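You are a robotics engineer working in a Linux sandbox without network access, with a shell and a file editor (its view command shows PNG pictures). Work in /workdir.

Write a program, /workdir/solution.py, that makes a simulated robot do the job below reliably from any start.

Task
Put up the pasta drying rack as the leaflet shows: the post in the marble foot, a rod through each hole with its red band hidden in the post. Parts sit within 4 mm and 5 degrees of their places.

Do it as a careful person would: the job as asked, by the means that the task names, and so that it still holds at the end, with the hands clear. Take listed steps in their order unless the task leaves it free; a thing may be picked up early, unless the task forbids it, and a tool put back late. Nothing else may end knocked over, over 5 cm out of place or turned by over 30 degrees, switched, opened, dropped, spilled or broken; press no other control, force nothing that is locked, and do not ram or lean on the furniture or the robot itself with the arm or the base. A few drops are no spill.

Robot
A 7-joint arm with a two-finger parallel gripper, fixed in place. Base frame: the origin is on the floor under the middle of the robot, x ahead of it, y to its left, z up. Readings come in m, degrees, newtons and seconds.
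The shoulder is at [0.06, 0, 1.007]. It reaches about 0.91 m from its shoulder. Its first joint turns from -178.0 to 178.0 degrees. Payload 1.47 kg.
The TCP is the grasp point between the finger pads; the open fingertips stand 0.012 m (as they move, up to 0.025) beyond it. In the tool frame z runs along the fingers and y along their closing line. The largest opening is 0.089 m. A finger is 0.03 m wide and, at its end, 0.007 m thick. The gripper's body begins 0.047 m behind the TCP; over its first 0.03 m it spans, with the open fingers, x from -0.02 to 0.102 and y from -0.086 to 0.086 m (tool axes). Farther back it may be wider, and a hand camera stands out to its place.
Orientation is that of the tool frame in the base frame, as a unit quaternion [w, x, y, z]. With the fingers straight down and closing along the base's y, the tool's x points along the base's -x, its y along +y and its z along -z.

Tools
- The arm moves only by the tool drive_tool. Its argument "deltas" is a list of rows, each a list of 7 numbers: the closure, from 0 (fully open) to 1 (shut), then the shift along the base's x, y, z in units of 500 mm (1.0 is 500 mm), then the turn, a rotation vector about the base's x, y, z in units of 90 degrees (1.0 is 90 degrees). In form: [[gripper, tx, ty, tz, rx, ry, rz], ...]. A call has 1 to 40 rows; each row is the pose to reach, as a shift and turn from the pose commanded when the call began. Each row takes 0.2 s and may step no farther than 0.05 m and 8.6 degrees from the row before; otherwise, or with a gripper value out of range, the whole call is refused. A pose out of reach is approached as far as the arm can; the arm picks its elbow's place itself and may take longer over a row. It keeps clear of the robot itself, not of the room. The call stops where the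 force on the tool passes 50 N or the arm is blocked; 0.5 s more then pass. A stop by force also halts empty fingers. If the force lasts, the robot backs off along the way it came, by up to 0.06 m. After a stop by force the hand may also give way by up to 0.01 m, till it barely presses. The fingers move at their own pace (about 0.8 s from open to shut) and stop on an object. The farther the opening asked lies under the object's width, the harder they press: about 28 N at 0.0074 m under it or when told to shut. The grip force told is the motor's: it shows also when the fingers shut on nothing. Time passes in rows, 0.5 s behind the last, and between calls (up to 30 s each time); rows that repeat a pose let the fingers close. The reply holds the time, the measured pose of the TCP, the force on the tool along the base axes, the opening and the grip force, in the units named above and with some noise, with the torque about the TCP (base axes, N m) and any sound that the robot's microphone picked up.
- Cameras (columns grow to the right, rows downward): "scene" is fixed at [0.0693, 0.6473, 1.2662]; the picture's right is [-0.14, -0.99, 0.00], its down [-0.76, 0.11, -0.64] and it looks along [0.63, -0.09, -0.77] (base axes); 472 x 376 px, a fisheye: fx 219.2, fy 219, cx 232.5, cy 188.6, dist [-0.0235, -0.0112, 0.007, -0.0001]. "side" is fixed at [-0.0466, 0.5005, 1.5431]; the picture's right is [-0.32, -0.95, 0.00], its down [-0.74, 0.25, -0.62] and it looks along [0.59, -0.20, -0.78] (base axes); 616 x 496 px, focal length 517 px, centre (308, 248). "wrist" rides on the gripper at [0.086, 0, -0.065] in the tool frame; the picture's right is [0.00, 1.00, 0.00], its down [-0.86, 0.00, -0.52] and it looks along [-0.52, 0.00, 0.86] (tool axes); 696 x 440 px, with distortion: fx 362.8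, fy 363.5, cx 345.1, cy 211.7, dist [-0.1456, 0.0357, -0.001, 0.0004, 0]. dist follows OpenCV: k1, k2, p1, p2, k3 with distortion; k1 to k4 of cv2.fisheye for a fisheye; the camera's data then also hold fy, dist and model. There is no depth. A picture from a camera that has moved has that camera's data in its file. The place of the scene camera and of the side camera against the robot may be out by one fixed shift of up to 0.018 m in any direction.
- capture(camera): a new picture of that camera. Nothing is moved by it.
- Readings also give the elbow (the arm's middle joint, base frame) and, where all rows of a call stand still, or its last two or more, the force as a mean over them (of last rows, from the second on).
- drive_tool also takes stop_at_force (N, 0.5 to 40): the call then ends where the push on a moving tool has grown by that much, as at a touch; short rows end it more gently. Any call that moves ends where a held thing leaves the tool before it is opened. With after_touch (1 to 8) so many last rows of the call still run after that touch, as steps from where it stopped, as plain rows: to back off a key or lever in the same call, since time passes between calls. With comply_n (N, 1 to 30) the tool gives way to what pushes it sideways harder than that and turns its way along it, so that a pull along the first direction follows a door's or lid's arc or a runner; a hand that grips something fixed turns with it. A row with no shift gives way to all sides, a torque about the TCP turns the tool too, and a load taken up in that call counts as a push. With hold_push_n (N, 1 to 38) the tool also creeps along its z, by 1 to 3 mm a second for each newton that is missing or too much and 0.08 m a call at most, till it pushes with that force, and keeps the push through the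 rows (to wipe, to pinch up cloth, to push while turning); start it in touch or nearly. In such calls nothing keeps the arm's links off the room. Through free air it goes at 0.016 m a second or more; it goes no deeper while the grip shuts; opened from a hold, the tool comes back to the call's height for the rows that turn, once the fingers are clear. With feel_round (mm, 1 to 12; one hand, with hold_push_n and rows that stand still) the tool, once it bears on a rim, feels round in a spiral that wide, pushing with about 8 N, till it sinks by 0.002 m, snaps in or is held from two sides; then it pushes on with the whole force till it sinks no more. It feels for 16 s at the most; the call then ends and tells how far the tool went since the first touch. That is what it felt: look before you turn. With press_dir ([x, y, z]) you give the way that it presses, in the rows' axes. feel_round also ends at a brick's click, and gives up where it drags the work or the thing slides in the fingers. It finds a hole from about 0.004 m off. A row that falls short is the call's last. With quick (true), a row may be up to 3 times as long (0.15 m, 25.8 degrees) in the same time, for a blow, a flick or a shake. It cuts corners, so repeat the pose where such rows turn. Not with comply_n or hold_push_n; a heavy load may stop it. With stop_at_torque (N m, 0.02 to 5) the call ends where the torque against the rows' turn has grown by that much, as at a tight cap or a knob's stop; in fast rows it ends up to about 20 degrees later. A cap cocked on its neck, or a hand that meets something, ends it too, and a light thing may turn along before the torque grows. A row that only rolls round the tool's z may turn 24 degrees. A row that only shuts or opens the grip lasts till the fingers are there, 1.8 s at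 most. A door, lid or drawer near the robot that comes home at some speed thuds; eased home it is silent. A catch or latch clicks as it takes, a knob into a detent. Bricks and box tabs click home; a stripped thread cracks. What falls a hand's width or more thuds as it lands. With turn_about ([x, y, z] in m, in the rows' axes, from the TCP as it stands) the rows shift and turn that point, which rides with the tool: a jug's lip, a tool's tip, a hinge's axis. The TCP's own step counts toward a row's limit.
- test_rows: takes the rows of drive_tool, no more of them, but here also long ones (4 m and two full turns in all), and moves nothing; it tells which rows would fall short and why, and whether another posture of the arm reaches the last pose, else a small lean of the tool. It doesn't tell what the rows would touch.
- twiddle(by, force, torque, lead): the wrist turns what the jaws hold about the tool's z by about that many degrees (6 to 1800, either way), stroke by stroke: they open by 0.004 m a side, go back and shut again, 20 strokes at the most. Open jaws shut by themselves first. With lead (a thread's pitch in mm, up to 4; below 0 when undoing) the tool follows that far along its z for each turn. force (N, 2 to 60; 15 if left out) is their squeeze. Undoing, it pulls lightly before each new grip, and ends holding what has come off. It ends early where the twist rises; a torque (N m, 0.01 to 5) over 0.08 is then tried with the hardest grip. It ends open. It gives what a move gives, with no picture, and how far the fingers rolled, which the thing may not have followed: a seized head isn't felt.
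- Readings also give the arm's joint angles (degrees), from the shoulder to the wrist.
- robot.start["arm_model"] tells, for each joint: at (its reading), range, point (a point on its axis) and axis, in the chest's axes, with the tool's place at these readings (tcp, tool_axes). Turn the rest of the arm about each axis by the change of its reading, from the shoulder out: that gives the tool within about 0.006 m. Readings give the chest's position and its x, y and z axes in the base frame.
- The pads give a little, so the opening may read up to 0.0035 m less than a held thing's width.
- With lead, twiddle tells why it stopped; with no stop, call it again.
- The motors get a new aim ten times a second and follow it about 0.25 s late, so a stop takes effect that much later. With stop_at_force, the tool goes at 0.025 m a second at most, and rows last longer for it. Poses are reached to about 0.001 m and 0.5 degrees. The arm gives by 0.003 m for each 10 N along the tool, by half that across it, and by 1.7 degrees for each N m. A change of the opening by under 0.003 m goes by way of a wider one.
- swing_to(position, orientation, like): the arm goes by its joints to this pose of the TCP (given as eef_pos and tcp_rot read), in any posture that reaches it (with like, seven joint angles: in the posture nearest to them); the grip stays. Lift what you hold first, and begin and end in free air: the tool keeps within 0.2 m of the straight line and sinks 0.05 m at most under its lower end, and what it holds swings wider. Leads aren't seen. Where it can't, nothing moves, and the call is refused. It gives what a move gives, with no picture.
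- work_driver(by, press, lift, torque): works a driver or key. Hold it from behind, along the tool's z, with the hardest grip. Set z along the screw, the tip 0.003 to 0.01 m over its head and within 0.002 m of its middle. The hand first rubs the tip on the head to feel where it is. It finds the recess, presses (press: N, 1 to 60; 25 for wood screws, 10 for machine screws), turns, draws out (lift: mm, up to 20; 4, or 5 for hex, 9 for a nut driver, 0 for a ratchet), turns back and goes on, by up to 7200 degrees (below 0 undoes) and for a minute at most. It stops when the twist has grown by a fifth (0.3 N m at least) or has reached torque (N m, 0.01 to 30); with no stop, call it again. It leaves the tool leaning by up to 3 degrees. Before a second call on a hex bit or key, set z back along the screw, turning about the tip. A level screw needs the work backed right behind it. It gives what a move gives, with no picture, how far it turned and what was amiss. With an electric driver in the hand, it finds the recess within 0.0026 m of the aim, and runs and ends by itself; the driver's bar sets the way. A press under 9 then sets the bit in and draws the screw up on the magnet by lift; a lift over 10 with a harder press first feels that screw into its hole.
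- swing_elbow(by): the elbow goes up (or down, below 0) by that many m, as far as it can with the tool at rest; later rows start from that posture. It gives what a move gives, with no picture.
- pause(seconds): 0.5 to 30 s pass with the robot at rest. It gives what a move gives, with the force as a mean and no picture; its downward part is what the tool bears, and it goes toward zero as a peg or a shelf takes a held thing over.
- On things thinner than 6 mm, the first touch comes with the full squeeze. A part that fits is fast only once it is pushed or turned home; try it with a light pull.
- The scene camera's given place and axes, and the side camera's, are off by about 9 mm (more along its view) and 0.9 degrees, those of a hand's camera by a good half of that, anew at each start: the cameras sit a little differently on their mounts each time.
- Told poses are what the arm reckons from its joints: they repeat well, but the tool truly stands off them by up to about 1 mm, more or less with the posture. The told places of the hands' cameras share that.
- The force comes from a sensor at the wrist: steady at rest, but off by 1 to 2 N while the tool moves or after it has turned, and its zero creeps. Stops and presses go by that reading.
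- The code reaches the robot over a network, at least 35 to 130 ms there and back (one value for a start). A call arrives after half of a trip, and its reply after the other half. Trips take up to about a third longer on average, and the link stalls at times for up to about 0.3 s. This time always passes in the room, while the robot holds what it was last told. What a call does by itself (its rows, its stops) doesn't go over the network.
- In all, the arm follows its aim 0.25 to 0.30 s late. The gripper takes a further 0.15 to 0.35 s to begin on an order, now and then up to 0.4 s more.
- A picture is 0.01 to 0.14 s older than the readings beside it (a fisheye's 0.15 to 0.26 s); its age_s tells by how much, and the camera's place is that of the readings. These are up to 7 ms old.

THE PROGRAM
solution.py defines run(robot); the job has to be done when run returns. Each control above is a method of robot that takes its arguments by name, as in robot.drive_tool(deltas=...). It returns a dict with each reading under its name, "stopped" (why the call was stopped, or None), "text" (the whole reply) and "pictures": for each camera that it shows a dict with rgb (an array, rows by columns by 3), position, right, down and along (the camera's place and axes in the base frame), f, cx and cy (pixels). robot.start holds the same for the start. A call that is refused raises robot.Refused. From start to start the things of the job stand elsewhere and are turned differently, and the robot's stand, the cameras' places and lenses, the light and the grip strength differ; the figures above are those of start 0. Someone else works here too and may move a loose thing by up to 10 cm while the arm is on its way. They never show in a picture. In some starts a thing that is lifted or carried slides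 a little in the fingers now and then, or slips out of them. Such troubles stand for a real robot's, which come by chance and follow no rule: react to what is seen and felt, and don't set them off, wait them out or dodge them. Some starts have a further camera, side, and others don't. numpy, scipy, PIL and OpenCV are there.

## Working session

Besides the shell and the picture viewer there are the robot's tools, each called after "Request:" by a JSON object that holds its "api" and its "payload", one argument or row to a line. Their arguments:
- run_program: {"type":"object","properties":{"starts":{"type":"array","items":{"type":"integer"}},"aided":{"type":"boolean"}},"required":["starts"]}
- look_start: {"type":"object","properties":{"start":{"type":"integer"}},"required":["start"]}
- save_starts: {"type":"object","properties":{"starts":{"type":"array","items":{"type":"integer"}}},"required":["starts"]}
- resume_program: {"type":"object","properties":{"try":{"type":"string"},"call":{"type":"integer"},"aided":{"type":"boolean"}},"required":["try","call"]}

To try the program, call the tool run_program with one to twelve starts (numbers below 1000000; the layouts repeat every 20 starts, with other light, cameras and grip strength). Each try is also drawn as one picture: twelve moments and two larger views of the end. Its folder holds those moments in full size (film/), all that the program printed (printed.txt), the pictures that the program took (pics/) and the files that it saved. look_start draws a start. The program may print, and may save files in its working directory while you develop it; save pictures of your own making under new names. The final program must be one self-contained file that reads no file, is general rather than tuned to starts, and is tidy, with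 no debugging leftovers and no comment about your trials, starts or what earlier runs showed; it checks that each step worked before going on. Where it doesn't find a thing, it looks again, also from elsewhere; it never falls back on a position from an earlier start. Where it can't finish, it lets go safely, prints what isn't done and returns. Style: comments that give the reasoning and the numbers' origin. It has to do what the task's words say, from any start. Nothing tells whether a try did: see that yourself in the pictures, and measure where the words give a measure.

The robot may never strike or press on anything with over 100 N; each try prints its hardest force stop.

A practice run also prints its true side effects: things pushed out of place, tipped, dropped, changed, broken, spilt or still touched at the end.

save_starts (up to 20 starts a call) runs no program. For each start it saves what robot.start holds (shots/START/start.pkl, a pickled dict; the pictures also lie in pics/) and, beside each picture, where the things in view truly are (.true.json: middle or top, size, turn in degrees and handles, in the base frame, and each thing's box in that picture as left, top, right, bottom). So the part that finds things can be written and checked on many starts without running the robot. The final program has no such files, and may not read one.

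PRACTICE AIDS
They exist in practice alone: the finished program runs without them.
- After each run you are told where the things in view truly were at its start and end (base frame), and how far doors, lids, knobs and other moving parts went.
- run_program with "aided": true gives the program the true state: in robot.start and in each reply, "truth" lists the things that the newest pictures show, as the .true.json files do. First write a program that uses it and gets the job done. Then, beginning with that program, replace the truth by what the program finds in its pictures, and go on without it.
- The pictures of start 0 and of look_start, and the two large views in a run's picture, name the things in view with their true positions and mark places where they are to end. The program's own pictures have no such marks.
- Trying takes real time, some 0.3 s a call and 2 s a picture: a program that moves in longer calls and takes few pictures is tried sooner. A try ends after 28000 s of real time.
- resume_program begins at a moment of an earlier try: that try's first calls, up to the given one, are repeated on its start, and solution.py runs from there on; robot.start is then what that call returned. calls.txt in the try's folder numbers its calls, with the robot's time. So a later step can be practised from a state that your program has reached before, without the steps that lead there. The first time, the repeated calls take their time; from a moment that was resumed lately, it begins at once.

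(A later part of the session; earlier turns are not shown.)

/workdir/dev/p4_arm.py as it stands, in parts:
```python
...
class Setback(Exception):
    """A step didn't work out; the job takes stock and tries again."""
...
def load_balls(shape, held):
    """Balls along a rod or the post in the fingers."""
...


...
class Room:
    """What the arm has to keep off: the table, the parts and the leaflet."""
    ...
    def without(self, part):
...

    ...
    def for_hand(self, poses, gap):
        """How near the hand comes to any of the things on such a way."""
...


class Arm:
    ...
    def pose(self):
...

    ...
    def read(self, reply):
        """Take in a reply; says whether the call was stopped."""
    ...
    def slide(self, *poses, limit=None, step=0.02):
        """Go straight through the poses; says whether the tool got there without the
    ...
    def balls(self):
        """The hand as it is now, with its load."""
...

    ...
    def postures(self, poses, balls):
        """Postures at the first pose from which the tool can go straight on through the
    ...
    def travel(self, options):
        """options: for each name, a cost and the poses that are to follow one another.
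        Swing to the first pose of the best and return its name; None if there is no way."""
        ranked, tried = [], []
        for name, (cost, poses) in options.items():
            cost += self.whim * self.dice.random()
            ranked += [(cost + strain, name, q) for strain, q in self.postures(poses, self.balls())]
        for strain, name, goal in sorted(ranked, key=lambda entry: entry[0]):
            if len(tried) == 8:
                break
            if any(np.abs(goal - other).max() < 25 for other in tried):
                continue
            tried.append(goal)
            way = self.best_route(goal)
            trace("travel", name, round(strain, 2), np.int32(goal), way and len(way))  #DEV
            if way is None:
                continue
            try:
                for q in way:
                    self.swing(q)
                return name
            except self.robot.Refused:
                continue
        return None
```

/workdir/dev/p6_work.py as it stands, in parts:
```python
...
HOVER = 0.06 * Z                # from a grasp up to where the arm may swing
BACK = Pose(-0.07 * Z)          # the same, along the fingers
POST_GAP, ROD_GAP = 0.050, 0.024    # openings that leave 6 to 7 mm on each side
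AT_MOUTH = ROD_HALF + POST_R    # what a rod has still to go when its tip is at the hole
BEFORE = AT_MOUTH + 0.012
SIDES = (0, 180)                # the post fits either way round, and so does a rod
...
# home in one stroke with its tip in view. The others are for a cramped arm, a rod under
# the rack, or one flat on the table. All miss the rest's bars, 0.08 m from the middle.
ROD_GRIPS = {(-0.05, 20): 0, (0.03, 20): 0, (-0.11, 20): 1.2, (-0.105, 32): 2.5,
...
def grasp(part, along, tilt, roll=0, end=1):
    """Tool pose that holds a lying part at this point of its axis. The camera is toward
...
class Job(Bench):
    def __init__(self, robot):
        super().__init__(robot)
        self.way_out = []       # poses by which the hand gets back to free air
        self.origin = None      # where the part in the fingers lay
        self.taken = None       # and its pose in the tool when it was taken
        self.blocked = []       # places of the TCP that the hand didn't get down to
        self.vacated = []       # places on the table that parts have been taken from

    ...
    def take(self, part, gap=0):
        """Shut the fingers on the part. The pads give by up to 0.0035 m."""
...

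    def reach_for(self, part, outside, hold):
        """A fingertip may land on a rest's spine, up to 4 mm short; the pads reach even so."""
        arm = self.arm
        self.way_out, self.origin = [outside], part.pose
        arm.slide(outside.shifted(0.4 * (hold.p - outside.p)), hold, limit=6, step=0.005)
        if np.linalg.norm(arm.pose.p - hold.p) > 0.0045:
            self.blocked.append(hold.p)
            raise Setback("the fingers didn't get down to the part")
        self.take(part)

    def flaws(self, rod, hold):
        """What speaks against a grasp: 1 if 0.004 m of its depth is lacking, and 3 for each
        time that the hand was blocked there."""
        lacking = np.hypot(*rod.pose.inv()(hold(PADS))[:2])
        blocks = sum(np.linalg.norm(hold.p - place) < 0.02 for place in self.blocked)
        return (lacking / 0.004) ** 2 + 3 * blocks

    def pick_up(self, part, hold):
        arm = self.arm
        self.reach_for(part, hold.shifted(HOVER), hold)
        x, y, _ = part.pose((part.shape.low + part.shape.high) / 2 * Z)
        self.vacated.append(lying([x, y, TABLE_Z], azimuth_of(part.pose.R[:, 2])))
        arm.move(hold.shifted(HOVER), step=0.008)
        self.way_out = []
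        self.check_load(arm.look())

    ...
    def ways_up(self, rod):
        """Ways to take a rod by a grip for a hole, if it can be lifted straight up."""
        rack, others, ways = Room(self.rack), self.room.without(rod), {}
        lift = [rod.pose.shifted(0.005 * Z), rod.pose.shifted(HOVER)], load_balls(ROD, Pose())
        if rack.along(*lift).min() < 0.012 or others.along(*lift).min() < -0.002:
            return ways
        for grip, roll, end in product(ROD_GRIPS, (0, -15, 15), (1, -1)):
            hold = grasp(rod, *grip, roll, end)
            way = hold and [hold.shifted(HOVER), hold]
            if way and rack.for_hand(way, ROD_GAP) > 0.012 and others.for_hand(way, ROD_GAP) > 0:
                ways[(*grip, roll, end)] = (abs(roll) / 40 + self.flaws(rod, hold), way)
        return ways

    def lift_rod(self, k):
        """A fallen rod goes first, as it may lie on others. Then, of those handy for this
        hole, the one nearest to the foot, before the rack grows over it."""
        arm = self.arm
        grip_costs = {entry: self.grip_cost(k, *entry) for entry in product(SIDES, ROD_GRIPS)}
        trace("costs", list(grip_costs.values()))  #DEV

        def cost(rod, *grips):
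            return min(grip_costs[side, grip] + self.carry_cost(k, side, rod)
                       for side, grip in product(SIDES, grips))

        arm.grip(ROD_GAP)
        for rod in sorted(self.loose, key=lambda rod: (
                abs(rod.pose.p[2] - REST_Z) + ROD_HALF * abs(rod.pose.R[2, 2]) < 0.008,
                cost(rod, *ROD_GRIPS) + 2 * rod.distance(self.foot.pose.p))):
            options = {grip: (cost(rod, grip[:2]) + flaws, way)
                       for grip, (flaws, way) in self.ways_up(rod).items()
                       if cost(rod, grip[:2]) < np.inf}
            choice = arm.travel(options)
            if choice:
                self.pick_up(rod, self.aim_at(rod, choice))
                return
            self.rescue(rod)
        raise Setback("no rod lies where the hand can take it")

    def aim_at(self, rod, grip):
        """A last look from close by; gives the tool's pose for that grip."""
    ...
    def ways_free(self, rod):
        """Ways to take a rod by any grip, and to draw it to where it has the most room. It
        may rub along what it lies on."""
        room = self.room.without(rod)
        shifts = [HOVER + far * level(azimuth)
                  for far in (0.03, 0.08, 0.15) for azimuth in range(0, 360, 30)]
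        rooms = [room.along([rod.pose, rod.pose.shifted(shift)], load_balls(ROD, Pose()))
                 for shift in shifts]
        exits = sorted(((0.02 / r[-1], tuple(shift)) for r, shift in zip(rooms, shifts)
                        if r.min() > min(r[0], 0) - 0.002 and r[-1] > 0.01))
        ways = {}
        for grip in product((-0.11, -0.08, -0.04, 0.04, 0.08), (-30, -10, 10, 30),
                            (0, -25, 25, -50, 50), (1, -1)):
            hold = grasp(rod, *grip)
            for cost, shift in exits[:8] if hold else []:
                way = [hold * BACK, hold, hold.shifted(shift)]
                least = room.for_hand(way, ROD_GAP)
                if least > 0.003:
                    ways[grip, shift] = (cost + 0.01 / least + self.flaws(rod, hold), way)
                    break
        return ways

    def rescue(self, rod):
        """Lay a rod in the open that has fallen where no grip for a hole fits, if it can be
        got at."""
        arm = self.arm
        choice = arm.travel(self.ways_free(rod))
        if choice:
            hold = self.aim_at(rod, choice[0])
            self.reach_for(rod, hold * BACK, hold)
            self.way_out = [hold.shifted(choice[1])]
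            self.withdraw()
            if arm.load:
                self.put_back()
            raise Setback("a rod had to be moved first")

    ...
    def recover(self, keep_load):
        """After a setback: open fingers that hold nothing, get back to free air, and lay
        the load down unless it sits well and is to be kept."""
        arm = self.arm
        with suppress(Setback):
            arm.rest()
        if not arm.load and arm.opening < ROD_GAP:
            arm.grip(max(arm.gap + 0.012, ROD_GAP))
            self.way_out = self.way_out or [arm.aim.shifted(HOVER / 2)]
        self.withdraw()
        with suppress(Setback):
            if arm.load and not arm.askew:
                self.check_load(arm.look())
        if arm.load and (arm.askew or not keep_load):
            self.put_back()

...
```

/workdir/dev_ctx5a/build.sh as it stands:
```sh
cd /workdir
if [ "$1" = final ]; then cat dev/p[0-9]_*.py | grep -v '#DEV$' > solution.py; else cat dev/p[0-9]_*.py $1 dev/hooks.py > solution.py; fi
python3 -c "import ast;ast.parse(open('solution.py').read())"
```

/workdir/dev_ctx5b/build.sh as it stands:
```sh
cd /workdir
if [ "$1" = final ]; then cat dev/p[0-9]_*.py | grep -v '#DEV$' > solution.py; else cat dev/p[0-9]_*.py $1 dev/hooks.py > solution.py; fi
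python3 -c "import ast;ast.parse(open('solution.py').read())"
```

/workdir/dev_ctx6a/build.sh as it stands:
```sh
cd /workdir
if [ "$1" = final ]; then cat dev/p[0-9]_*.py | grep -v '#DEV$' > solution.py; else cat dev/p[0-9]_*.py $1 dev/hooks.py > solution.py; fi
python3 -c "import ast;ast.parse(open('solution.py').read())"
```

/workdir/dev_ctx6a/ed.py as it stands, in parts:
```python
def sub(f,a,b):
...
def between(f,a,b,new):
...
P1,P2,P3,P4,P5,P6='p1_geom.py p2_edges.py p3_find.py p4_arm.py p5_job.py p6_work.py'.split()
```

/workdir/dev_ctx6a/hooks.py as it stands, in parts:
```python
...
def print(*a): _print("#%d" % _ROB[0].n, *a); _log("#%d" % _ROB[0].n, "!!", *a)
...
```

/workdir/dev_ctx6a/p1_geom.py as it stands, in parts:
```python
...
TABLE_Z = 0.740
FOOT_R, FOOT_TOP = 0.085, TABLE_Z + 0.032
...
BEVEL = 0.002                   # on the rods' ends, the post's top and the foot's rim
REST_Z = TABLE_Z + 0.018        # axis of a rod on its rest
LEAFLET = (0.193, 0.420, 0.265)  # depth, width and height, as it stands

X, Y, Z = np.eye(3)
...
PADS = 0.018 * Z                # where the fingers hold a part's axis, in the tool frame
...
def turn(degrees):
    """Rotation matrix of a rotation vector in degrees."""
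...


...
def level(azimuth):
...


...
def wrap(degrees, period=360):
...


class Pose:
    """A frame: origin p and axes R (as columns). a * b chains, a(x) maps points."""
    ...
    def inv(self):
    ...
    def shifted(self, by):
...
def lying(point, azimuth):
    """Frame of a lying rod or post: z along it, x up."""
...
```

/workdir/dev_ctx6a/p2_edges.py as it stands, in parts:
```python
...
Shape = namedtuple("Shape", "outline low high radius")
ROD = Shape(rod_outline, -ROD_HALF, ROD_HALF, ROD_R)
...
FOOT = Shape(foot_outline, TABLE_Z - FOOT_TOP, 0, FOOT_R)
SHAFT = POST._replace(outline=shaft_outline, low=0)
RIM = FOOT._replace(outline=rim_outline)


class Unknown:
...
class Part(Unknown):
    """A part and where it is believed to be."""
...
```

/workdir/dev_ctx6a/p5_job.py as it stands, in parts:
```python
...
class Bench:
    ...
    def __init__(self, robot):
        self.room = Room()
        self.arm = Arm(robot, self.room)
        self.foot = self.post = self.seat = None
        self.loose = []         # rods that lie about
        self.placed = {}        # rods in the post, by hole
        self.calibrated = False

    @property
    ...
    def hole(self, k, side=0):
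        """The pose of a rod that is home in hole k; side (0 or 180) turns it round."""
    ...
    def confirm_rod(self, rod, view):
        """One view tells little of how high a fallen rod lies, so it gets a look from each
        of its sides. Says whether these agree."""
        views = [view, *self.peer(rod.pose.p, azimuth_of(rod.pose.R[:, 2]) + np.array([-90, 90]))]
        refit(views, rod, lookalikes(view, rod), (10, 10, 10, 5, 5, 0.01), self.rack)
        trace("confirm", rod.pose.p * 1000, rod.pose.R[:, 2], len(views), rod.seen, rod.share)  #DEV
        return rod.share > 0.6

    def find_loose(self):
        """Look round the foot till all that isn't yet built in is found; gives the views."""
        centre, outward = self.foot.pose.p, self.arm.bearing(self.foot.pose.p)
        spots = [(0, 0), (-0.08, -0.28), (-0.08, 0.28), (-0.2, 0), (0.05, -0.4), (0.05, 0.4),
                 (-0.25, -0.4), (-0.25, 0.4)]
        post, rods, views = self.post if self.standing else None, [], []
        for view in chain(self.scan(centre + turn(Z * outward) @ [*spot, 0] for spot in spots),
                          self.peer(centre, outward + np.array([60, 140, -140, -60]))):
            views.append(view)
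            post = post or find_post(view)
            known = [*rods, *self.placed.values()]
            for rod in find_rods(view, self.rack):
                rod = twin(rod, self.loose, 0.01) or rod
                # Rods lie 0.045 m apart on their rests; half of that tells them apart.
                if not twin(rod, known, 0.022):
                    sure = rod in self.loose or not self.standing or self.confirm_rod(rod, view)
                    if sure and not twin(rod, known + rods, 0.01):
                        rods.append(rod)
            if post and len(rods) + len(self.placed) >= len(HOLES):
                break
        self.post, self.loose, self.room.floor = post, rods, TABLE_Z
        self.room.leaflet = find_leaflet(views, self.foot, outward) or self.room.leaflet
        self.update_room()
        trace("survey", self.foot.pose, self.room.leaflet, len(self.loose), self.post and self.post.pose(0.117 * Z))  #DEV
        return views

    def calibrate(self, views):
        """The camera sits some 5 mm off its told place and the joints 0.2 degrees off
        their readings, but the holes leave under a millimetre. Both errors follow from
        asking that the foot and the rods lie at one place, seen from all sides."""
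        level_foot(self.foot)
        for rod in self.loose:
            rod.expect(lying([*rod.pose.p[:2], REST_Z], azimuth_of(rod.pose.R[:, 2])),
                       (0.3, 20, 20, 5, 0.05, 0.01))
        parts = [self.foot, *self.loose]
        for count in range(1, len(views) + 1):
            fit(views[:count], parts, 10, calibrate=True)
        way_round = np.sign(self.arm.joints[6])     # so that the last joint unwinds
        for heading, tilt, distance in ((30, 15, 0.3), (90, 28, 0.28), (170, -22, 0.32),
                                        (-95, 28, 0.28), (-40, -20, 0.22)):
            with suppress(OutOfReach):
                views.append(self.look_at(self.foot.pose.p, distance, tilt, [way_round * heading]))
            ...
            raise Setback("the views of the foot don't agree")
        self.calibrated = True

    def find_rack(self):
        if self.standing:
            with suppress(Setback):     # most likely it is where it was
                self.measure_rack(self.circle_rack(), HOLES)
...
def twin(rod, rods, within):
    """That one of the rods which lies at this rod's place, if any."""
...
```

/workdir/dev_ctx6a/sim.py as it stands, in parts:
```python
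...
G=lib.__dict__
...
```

View /workdir/pics/m.png

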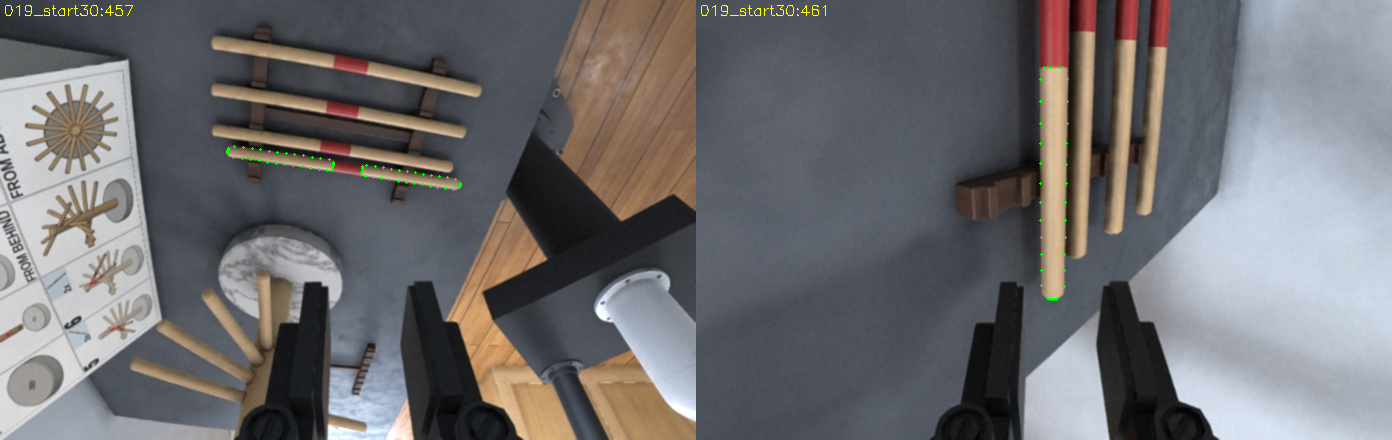

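```bash
cd /workdir; cat dev/ed.py; cat dev/resc.py; cp -r dev dev_ctx7a; cat > /tmp/e.py <<'EOF'
from ed import *
sub(P1, '''REST_Z = TABLE_Z + 0.018        # axis of a rod on its rest
''', '''REST_Z = TABLE_Z + 0.018        # axis of a rod on its rest
REST_PITCH, REST_BARS = 0.045, (-0.08, 0.08)    # from rod to rod; where a rod is borne
''')
sub(P2, '''RIM = FOOT._replace(outline=rim_outline)
''', '''RIM = FOOT._replace(outline=rim_outline)
BAR = Shape(None, -REST_PITCH / 2, REST_PITCH / 2, 0.009)   # one rod's share of a rest's bar
''')
sub(P5, '''        self.placed = {}        # rods in the post, by hole
''', '''        self.placed = {}        # rods in the post, by hole
        self.rests = Room()     # the bars that the rods first lay on
''')
sub(P5, '''        return rod.share > 0.6

''', '''        return len(views) > 1 and rod.share > 0.6

''')
sub(P5, '''                # Rods lie 0.045 m apart on their rests; half of that tells them apart.
                if not twin(rod, known, 0.022):''', '''                if not twin(rod, known, REST_PITCH / 2):''')
sub(P5, '''        self.calibrated = True

''', '''        self.calibrated = True
        self.rests = Room([Part(BAR, rod.pose * Pose([-0.01, 0, along], turn(X * 90)))
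                           for rod, along in product(self.loose, REST_BARS)])

''')
sub(P6, '''POST_GAP, ROD_GAP = 0.050, 0.024    # openings that leave 6 to 7 mm on each side
''', '''POST_GAP, ROD_GAP = 0.050, 0.024    # openings that leave 6 to 7 mm on each side
SLIM_GAP = 0.017                # and one that leaves 2.5 mm, for a rod in a tight place
''')
sub(P6, "All miss the rest's bars, 0.08 m from the middle.", "All miss the rest's bars.")
sub(P6, '''        self.blocked = []       # places of the TCP that the hand didn't get down to
''', '''        self.failed = []        # places of the pads at which a grasp has failed
''')
between(P6, '''    def reach_for(self''', '''    def pick_up(self''', '''    def reach_for(self, part, outside, hold):
        """A fingertip may land on a rest's spine, up to 4 mm short; the pads reach even so."""
        arm = self.arm
        self.way_out, self.origin = [outside], part.pose
        self.failed.append(hold(PADS))      # till it has worked
        arm.slide(outside.shifted(0.4 * (hold.p - outside.p)), hold, limit=6, step=0.005)
        if np.linalg.norm(arm.pose.p - hold.p) > 0.0045:
            raise Setback("the fingers didn't get down to the part")
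        self.take(part)
        self.failed.pop()

    def flaws(self, rod, way, gap):
        """What speaks against coming this way to a grasp: 1 if 0.004 m of its depth is
        lacking, and 6 for meeting a rest, which may have been moved. One that has failed
        is out of the question."""
        pads = way[-1](PADS)
        if any(np.linalg.norm(pads - place) < 0.015 for place in self.failed):
            return np.inf
        lacking = np.hypot(*rod.pose.inv()(pads)[:2])
        return (lacking / 0.004) ** 2 + 6 * (self.rests.for_hand(way, gap) < 0)

''')
sub(P6, '''ways[(*grip, roll, end)] = (abs(roll) / 40 + self.flaws(rod, hold), way)''', '''ways[(*grip, roll, end)] = (abs(roll) / 40 + self.flaws(rod, way, ROD_GAP), way)''')
sub(P6, '''            options = {grip: (cost(rod, grip[:2]) + flaws, way)
                       for grip, (flaws, way) in self.ways_up(rod).items()
                       if cost(rod, grip[:2]) < np.inf}
            choice = arm.travel(options)
''', '''            choice = arm.travel({grip: (cost(rod, grip[:2]) + flaws, way)
                                 for grip, (flaws, way) in self.ways_up(rod).items()})
''')
between(P6, '''        for grip in product((-0.11, -0.08, -0.04, 0.04, 0.08)''', '''    def rescue(self''', '''        for grip in product((-0.12, -0.1, -0.07, -0.045, -0.02, 0.02, 0.045, 0.07),
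                            (-30, -10, 10, 30), (0, -20, 20, -40, 40), (1, -1)):
            hold = grasp(rod, *grip)
            if hold and room.for_hand([hold * BACK, hold], SLIM_GAP) > 0.001:
                flaws = self.flaws(rod, [hold * BACK, hold], SLIM_GAP)
                for cost, shift in exits[:8]:
                    way = [hold * BACK, hold, hold.shifted(shift)]
                    least = room.for_hand(way, SLIM_GAP)
                    if least > 0.001:
                        ways[grip, shift] = (cost + 0.005 / least + flaws, way)
                        break
        return ways

''')
sub(P6, '''            hold = self.aim_at(rod, choice[0])
''', '''            hold = self.aim_at(rod, choice[0])
            arm.grip(SLIM_GAP)
''')
sub(P6, "if not arm.load and arm.opening < ROD_GAP:", "if not arm.load and arm.opening < SLIM_GAP:")
sub(P4, '''        for name, (cost, poses) in options.items():
            cost += self.whim * self.dice.random()
            ranked += [(cost + strain, name, q) for strain, q in self.postures(poses, self.balls())]
''', '''        for name, (cost, poses) in options.items():
            if cost < np.inf:
                cost += self.whim * self.dice.random()
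                ranked += [(cost + strain, name, q)
                           for strain, q in self.postures(poses, self.balls())]
''')
EOF
cd dev; PYTHONPATH=.:$PYTHONPATH python3 /tmp/e.py; grep -n "wrap(" p*.py
```

```text
def sub(f,a,b):
    f='/workdir/dev/'+f; t=open(f).read(); assert t.count(a)==1,(f,a,t.count(a)); open(f,'w').write(t.replace(a,b))
def between(f,a,b,new):
    f='/workdir/dev/'+f; t=open(f).read(); i=t.index(a); j=t.index(b,i) if b else len(t); open(f,'w').write(t[:i]+new+t[j:])
P1,P2,P3,P4,P5,P6='p1_geom.py p2_edges.py p3_find.py p4_arm.py p5_job.py p6_work.py'.split()
# geometric test of grips/rescue on random fallen rods: resc.py start n
import sys; sys.path.insert(0,'/workdir/dev')
src=open('/workdir/dev/sim.py').read()
src=src[:src.index("    class J(Job):")]+'''
    job=Job(R); R.job=job; job.foot=foot; job.post=Part(SHAFT,foot.pose*Pose(R=turn(Z*0))); job.room.floor=TABLE_Z
    job.room.leaflet=G['find_leaflet'](); job.arm.grip(ROD_GAP)
    for trial in range(14):
        k=int(rng.integers(2,8)); job.placed={i:Part(ROD,job.hole(i)) for i in range(k)}; job.loose=[]; job.update_room()
        kind=['flat','foot','lean','fan'][trial%4]
        B=load_balls(ROD,Pose())[:,:3]; B=np.outer(np.linspace(-.125,.125,80),Z)
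        for _ in range(200000):
            a=rng.uniform(0,360); pos=foot.pose.p*[1,1,0]+level(rng.uniform(0,360))*rng.uniform(0.03,0.14)
            sl={'flat':0,'foot':rng.uniform(0,14),'lean':rng.uniform(30,60),'fan':rng.uniform(0,25)}[kind]
            pos[2]=TABLE_Z+ROD_R+0.13*np.sin(np.radians(sl)) if kind!='fan' else rng.uniform(0.89,1.0)
            P=lying(pos,a)*Pose(R=turn(Y*sl)); g=job.room.gaps(P(B))[1:]-ROD_R
            if g.min()<-0.0005: continue
            g2=job.room.gaps(P(B)-0.003*Z)[1:]-ROD_R
            if kind=='flat' or (kind=='foot' and g2[0].min()<0) or (kind=='lean' and g2[2:-1].min()<0) or (kind=='fan' and (g2[2:-1].min(1)<0).sum()>1): break
        else: continue
        rod=Part(ROD,P); job.loose=[rod]; job.update_room(); R.q=np.array(st['joint angles'],float); R.q=np.array([job.arm.bearing(foot.pose.p),-20,0,90,0,110,140.]); job.arm.rest()
        out=[]
        def aim(rod,grip): out.append(grip); raise Setback('x')
        job.aim_at=aim; t=time.time(); wf=Job.ways_free
        job.ways_free=lambda r:(out.append('rescue %d'%len(w:=wf(job,r))),w)[1]
        with suppress(Setback): job.lift_rod(k)
        print(s,kind,k,(foot.pose.inv()(P.p)*100).round(),round(sl),out,'%.0fs'%(time.time()-t),flush=True)
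'''
exec(src)
p1_geom.py:58:def wrap(degrees, period=360):
```

```bash
cd /workdir; cat > /tmp/e.py <<'EOF'
from ed import *
sub(P1, '''def wrap(degrees, period=360):
    return (degrees + period / 2) % period - period / 2


''', '')
EOF
(cd dev; PYTHONPATH=.:$PYTHONPATH python3 /tmp/e.py); grep -ln "wrap(" dev/*.py
cat > dev/t24.py <<'EOF'
import sys; sys.path.insert(0,'/workdir/dev')
from lib import *
import time
class J(Job):
    def __init__(s): s.room=Room(); s.room.floor=TABLE_Z; s.failed=[]; s.placed={}
def mk(foot, yaw, first, k, loose):
    j=J(); j.foot=Part(FOOT,Pose([*foot,FOOT_TOP],turn(Z*yaw))); j.post=Part(SHAFT,j.foot.pose); j.placed={i:Part(ROD,j.hole(i)) for i in range(k)}
    j.rests=Room([Part(BAR, p*Pose([-0.01,0,a],turn(X*90))) for p,a in product(first,REST_BARS)])
    j.loose=[Part(ROD,p) for p in loose]; j.room.parts=[j.foot,j.post,*j.loose,*j.placed.values()]; return j
def show(j,rod):
    for f in (j.ways_up,j.ways_free):
        t=time.time(); w=f(rod); print(f.__name__,len(w),'%.1fs'%(time.time()-t))
        for k,(c,_) in sorted(w.items(),key=lambda e:e[1][0])[:7]: print('   ',k if f==j.ways_up else (k[0],np.round(k[1],2)),round(c,2))
first=[lying([0.463,-0.135-0.045*i,REST_Z],0) for i in range(4)]
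j=mk((0.465,0.011),0,first,0,first)
print({k:round(float(j.rests.for_hand(w,ROD_GAP)),4) for k,(c,w) in j.ways_up(j.loose[2]).items() if k[3]==1 and k[2]>=0})
j=mk((0.465,0.011),0,first,3,[lying([0.558,-0.0503,0.746],91.8),lying([0.5977,-0.206,0.746],90.7),first[3]])
show(j,j.loose[0])
first=[lying(np.array([0.560,0.2135,REST_Z])+level(-46)*0.045*i,44) for i in range(-1,3)]
j=mk((0.4635,0.4066),45,first,4,[lying([0.546,0.2284,0.758],42.8),*first[1:]])
show(j,j.loose[0])
EOF
python3 dev/t24.py
```

```text
dev/t10.py
{(-0.05, 20, 0, 1): 0.0072, (-0.05, 20, 15, 1): 0.0059, (0.03, 20, 0, 1): 0.028, (0.03, 20, 15, 1): 0.0269, (-0.11, 20, 0, 1): 0.0099, (-0.11, 20, 15, 1): 0.0078, (-0.105, 32, 0, 1): 0.008, (-0.105, 32, 15, 1): 0.0064, (-0.05, 8, 0, 1): 0.0072, (-0.05, 8, 15, 1): 0.0061, (0.03, 8, 0, 1): 0.027, (0.03, 8, 15, 1): 0.0261, (-0.11, 8, 0, 1): 0.0083, (-0.11, 8, 15, 1): 0.0066}
ways_up 3 0.0s
    (-0.11, 8, 0, 1) 6.9
    (-0.11, 20, 0, 1) 8.65
    (-0.105, 32, 0, 1) 10.8
ways_free 9 0.1s
    ((-0.12, 30, 0, -1), array([0.15, 0.  , 0.06])) 5.79
    ((0.02, 30, 0, -1), array([0.15, 0.  , 0.06])) 6.35
    ((-0.02, 30, 0, 1), array([0.13, 0.07, 0.06])) 6.59
    ((-0.12, 10, 0, 1), array([0.08, 0.13, 0.06])) 8.55
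    ((-0.1, 10, 0, 1), array([0.08, 0.  , 0.06])) 8.6
    ((-0.1, 30, 0, 1), array([0.08, 0.13, 0.06])) 11.68
    ((-0.12, 30, 0, 1), array([0.08, 0.13, 0.06])) 11.72
ways_up 0 0.0s
ways_free 16 0.3s
    ((-0.12, 10, -40, 1), array([-0.13, -0.08,  0.06])) 1.86
    ((-0.045, 10, -40, 1), array([-0.13, -0.08,  0.06])) 2.2
    ((0.045, -10, 40, -1), array([-0.13, -0.08,  0.06])) 2.2
    ((-0.12, 30, -40, 1), array([-0.13, -0.08,  0.06])) 4.43
    ((-0.1, 30, -40, 1), array([-0.13, -0.08,  0.06])) 4.54
    ((-0.045, 30, -40, 1), array([-0.13, -0.08,  0.06])) 4.72
    ((0.045, -30, 40, -1), array([-0.13, -0.08,  0.06])) 4.72
```

```bash
cd /workdir; sh dev/build.sh; python3 dev/sim.py 5 10 | grep -v ^left | cut -c1-200 | tail
```

```text
== start 5 8 rods Setback: a rod had to be moved first.
Setback: a rod had to be moved first.
The rack is up.
   calls 297 deg 6690 {1: 32, 'max': 2.17, 2: 21, (0.03, True): 8, 3: 2, 'pieces': 32.0, 'over': 1.0, 'off': 0.4, (0.018, True): 1} cpu 92
== start 10 8 rods The rack is up.
   calls 234 deg 4944 {1: 23, 'max': 1.91, 2: 16, (0.03, True): 7, 'pieces': 20.0, 'over': 0.4, 'off': 0.0, (0.018, True): 1, 3: 1} cpu 50
```

```bash
cd /workdir; python3 dev/sim.py -v 5 | grep -v ^left | grep -B12 -A6 'moved first' | cut -c1-220 | head -70; cat dev/sim.py | head -120
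```

```text
travel (np.float64(-90.0), 0) 0.17 [ 86  23 -16  96 -20  73 -61] 1
travel (np.float64(-170.0), 0) 0.08 [ 46 -13   1 133   7  38 -17] 1
travel (np.float64(95.0), 0) 0.16 [22 26  7 90 22 77 56] 1
travel (np.float64(40.0), 0) 0.16 [ 61  34  -5  78  -7  83 148] 1
travel (np.float64(44.36651912486712), 0) 0.05 [ 34   7 -28 106   3  67 129] 1
travel (0.115, -35) 1.56 [ 25  58 -13  53  -5 100 150] 1
travel 180 1.44 [ 35  -5   9 137 -78   7 -86] 2
travel (np.float64(-45.0), 0) 0.17 [  63  -13    5  110  -17   74 -113] 2
travel (np.float64(44.89314666159067), 0) 0.4 [ 38 -13  -6 109  16  74 113] 1
costs [np.float64(0.5309146674693458), np.float64(1.1115855487782196), np.float64(1.7381221460818317), np.float64(3.078464405957715), np.float64(2.126391692727235), np.float64(1.5803414137779952), np.float64(3.0038873485
travel ((0.045, -10, 0, -1), (np.float64(-0.04000000000000003), np.float64(-0.06928203230275508), np.float64(0.06))) 0.68 [ 69  22   0 111  -8  37  35] 2
travel (<lib.Pose object at 0x7fba6755c170>, -0.03, 180) 2.17 [ -31    6   41  125   85   25 -110] 3
Setback: a rod had to be moved first.
travel (np.float64(-45.0), 0) 0.13 [  59  -13    9  110  -16   74 -113] 2
travel (np.float64(44.893146661590684), 0) 0.4 [ 40 -13  -7 110  16  74 113] 1
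travel (25, 0) 0.1 [ 54  14  -7  53  -2 118 150] 1
travel (np.float64(-245.4056828963415), 0) 0.16 [-4 24  5 71  1 86 55] 1
travel (np.float64(-65.4056828963415), 0) 0.26 [  7   3  16 101  -5  74 -99] 1
costs [np.float64(0.6824354026987927), np.float64(1.3171617250327332), np.float64(1.8697696401433508), np.float64(3.1962242179617903), np.float64(2.3146496117083233), np.float64(1.801003768536002), np.float64(3.160357582
travel ((-0.12, -10, 0, 1), (np.float64(-0.07500000000000005), np.float64(-0.12990381056766576), np.float64(0.06))) 0.55 [  65   30    9   94    0   63 -147] 2
Setback: a rod had to be moved first.
travel (np.float64(-45.0), 15) 0.67 [ 51 -22  26 126 -25  64 -99] 1
travel (np.float64(44.9090332760282), 0) 0.98 [ 40 -13  -8 110  16  74 113] 1
travel (25, 0) 0.47 [ 54  14  -8  53  -2 118 150] 1
travel (np.float64(-112.06284283927252), 0) 0.84 [ 82  16   2  82  -4  84 -55] 1
travel (np.float64(47.937157160727494), 0) 0.37 [ 54  -9   6 114   5  72 117] 1
costs [np.float64(0.5384432127703784), np.float64(1.1056777143143899), np.float64(1.7455977764703505), np.float64(3.0859589750460854), np.float64(2.133775253495859), np.float64(1.5744191704444317), np.float64(3.011424532
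# kinematic dry run with perfect sight: sim.py [-v] starts
import lib
from lib import *
from ld import *
import time
G=lib.__dict__
V='-v' in sys.argv
stat={}
def tr(*a):
    if a[0]=='travel':
        stat[a[-1]]=stat.get(a[-1],0)+1; stat['max']=max(stat.get('max',0),float(a[2]))
    if a[0]=='route': stat[a[1]]=stat.get(a[1],0)+1
    if V and a[0] in('travel','costs'): print(*a)
G['trace']=tr
rng=np.random.default_rng(1)
class Sim(Fake):
    def __init__(s,st):
        s.start=st; s.ch=Chain(st); s.q=np.array(st['joint angles'],float); s.gap=0.089; s.n=0; s.deg=0
        st.update(s.rep())
    def pose(s): p,R,_,_=s.ch.place(s.q[None]); return Pose(p[0],R[0])
    def rep(s,stop=None):
        s.n+=1; P=s.pose(); x,y,z,w=Rotation.from_matrix(P.R).as_quat()
        return {'tcp_rot':[w,x,y,z],'eef_pos':P.p,'joint angles':s.q,'finger_gap':s.gap,'wrist_force':[0,0,0],'moment':[0,0,0],'stopped':stop}
    def pause(s,seconds): return s.rep()
    def capture(s,camera): return s.start
    def swing_to(s,position,orientation,like):
        J=s.job; d=np.abs(s.q-like).max(); s.deg+=d
        if J.arm.load and J.arm.load.shape is ROD:
            p,R,_,_=s.ch.place(np.linspace(s.q,like,10)); m=J.foot.pose.inv()(p+R@J.arm.held.p)
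            for k,v in (('pieces',1),('over',np.mean(np.hypot(*m.T[:2])<0.14)),('off',np.mean(m[:,0]<-0.25))): stat[k]=round(stat.get(k,0)+float(v),1)
        s.q=np.array(like); return s.rep()
    def drive_tool(s,deltas,stop_at_force=None):
        P=s.pose(); J=s.job
        assert 1<=len(deltas)<=40
        for r in np.array(deltas):
            T=Pose(P.p+r[1:4]*.5,turn(r[4:]*90)@P.R); s.q=s.ch.solve(T,s.q[None],5)[0][0]
            pad=T(0.018*Z); w=max([2*p.shape.radius for p in s.things if p.distance(pad)<0.002],default=0)
            if not J.arm.load: s.gap=max(0.089*(1-r[0]),w)
            elif J.arm.load.shape is POST and stop_at_force==3 and (T*J.arm.held).p[2]<FOOT_TOP+0.022: return s.rep('x')
            elif J.arm.load.shape is POST and stop_at_force==8 and (T*J.arm.held).p[2]<FOOT_TOP: return s.rep('x')
            elif J.arm.load.shape is ROD and stop_at_force and rng.random()<JAM: return s.rep('x')
        return s.rep()
JAM=0.02 if '-j' in sys.argv else 0
def fit(views,parts,*a,**k):
    for p in parts: p.seen=p.agree=100
G['fit']=fit; G['refit']=lambda v,p,*a: fit(v,[p])
def measure(self,views,holes):
    for k in holes:
        if k in self.placed:
            e=self.offset(k)
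            if len(holes)==1 and rng.random()<0.25: e+=rng.choice([-0.003,0.003])
            self.placed[k].pose=self.hole(k)*Pose(e*Z)
    self.update_room()
Bench.measure_rack=measure
for s in [int(a) for a in sys.argv[1:] if a[0]!='-']:
    st=load(s); T=truth(s); N=lambda n:[t for t in T if t['name']==n]
    pt=N('rack post')[0]; h=pt['yaw']+90
    c=np.array(pt['centre'])+turn(Z*h)@[0.053,0.355,0]
    foot=Part(FOOT,Pose([*c[:2],FOOT_TOP],turn(Z*h)))
    post=Part(POST,lying(pt['centre'],h)*Pose(-0.117*Z,turn(Z*float(__import__('os').environ.get('ROLL',15)))))
    rods=[Part(ROD,lying(t['centre'],t['yaw']+90)) for t in N('drying rod')]
    R=Sim(st); R.things=[post,*rods]
    G['find_foot']=lambda v: foot; G['find_post']=lambda v: post
    G['find_rods']=lambda v,*a: [r for r in rods if r.pose.p[2]<0.8]
    G['find_leaflet']=lambda *a: Pose(np.r_[c[:2],TABLE_Z]+0.15*level(h)+rng.uniform(-.1,.1)*level(h+90),turn(Z*h))
    class J(Job):
        def __init__(self,r): super().__init__(r); R.job=self
    G['Job']=J; stat.clear(); t=time.time()
    print('== start',s,len(rods),'rods',end=' ')
    run(R)
    for r in R.job.loose: print('left',foot.pose.inv()(r.pose.p).round(3))
    print('   calls',R.n,'deg',int(R.deg),stat,'cpu %.0f'%(time.time()-t),flush=True)
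```

```bash
cd /workdir; cat > dev/t25.py <<'EOF'
import sys; sys.path.insert(0,'/workdir/dev')
src=open('/workdir/dev/sim.py').read()
src=src.replace("    G['Job']=J;","""        def ways_up(self,rod):
            w=super().ways_up(rod); print('ways_up',rod.pose.p.round(3),len(w),[round(c,1) for c,_ in w.values()][:5])
            lift = [rod.pose.shifted(0.005 * Z), rod.pose.shifted(HOVER)], load_balls(ROD, Pose())
            print(Room(self.rack).along(*lift).min(), self.room.without(rod).along(*lift).min(), [r.pose.p.round(3) for r in self.loose])
            if not w: sys.exit()
            return w
    G['Job']=J;""")
exec(src)
EOF
python3 dev/t25.py 5 | cut -c1-600
```

```text
== start 5 8 rods ways_up [0.311 0.575 0.758] 0 []
0.15663846960520655 -0.028842900982992165 [array([0.222, 0.676, 0.758]), array([0.251, 0.642, 0.758]), array([0.281, 0.609, 0.758]), array([0.311, 0.575, 0.758]), array([0.461, 0.269, 0.758]), array([0.494, 0.238, 0.758]), array([0.526, 0.207, 0.758]), array([0.558, 0.175, 0.758])]
```

```bash
cd /workdir; cat > /tmp/e.py <<'EOF'
from ed import *
sub(P6, "or others.along(*lift).min() < -0.002:", "or Room(others.parts).along(*lift).min() < -0.002:")
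EOF
(cd dev; PYTHONPATH=.:$PYTHONPATH python3 /tmp/e.py); sh dev/build.sh; (python3 dev/sim.py 5 0 1 2 3 | grep -v ^left | cut -c1-200 > /tmp/a.txt &  python3 dev/sim.py 4 6 7 8 9 | grep -v ^left | cut -c1-200 > /tmp/b.txt; wait); cat /tmp/a.txt /tmp/b.txt
```

```text
== start 5 8 rods The rack is up.
   calls 261 deg 5904 {1: 27, 'max': 2.08, 2: 17, (0.03, True): 7, 'pieces': 33.0, 'over': 0.0, 'off': 1.6, (0.018, True): 1} cpu 53
== start 0 8 rods The rack is up.
   calls 252 deg 6302 {1: 23, 'max': 2.8, 2: 20, (0.03, True): 7, 'pieces': 21.0, 'over': 0.9, 'off': 0.0, (0.018, True): 1, 3: 1} cpu 53
== start 1 8 rods The rack is up.
   calls 237 deg 3470 {1: 30, 'max': 2.25, 2: 12, (0.03, True): 8, 'pieces': 19.0, 'over': 0.5, 'off': 0.0} cpu 76
== start 2 8 rods The rack is up.
   calls 232 deg 4131 {1: 28, 'max': 2.47, 2: 11, (0.03, True): 7, 'pieces': 28.0, 'over': 0.0, 'off': 0.8, (0.018, True): 1, 3: 1} cpu 73
== start 3 8 rods The rack is up.
   calls 290 deg 6062 {1: 27, 'max': 2.67, 2: 22, (0.03, True): 7, 'pieces': 27.0, 'over': 2.0, 'off': 0.0, (0.035, False): 1, 3: 1} cpu 71
== start 4 8 rods The rack is up.
   calls 242 deg 5341 {1: 18, 'max': 1.91, 2: 19, (0.03, True): 8, 3: 3, 'pieces': 27.0, 'over': 0.6, 'off': 0.0} cpu 54
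== start 6 8 rods The rack is up.
   calls 249 deg 5665 {1: 23, 'max': 2.34, 2: 19, (0.03, True): 7, 'pieces': 27.0, 'over': 0.0, 'off': 0.0, (0.018, True): 1} cpu 54
== start 7 8 rods The rack is up.
   calls 264 deg 5736 {1: 28, 'max': 2.76, 2: 16, 3: 2, (0.03, True): 7, 'pieces': 22.0, 'over': 2.2, 'off': 0.0, (0.018, True): 1} cpu 78
== start 8 8 rods The rack is up.
   calls 240 deg 4343 {1: 27, 'max': 2.43, 2: 15, (0.03, True): 8, 'pieces': 22.0, 'over': 0.0, 'off': 0.0} cpu 75
== start 9 8 rods The rack is up.
   calls 264 deg 6208 {1: 23, 'max': 2.8, 2: 22, (0.03, True): 6, 'pieces': 20.0, 'over': 2.0, 'off': 0.0, (0.035, False): 1, (0.018, True): 1, 3: 1} cpu 49
```

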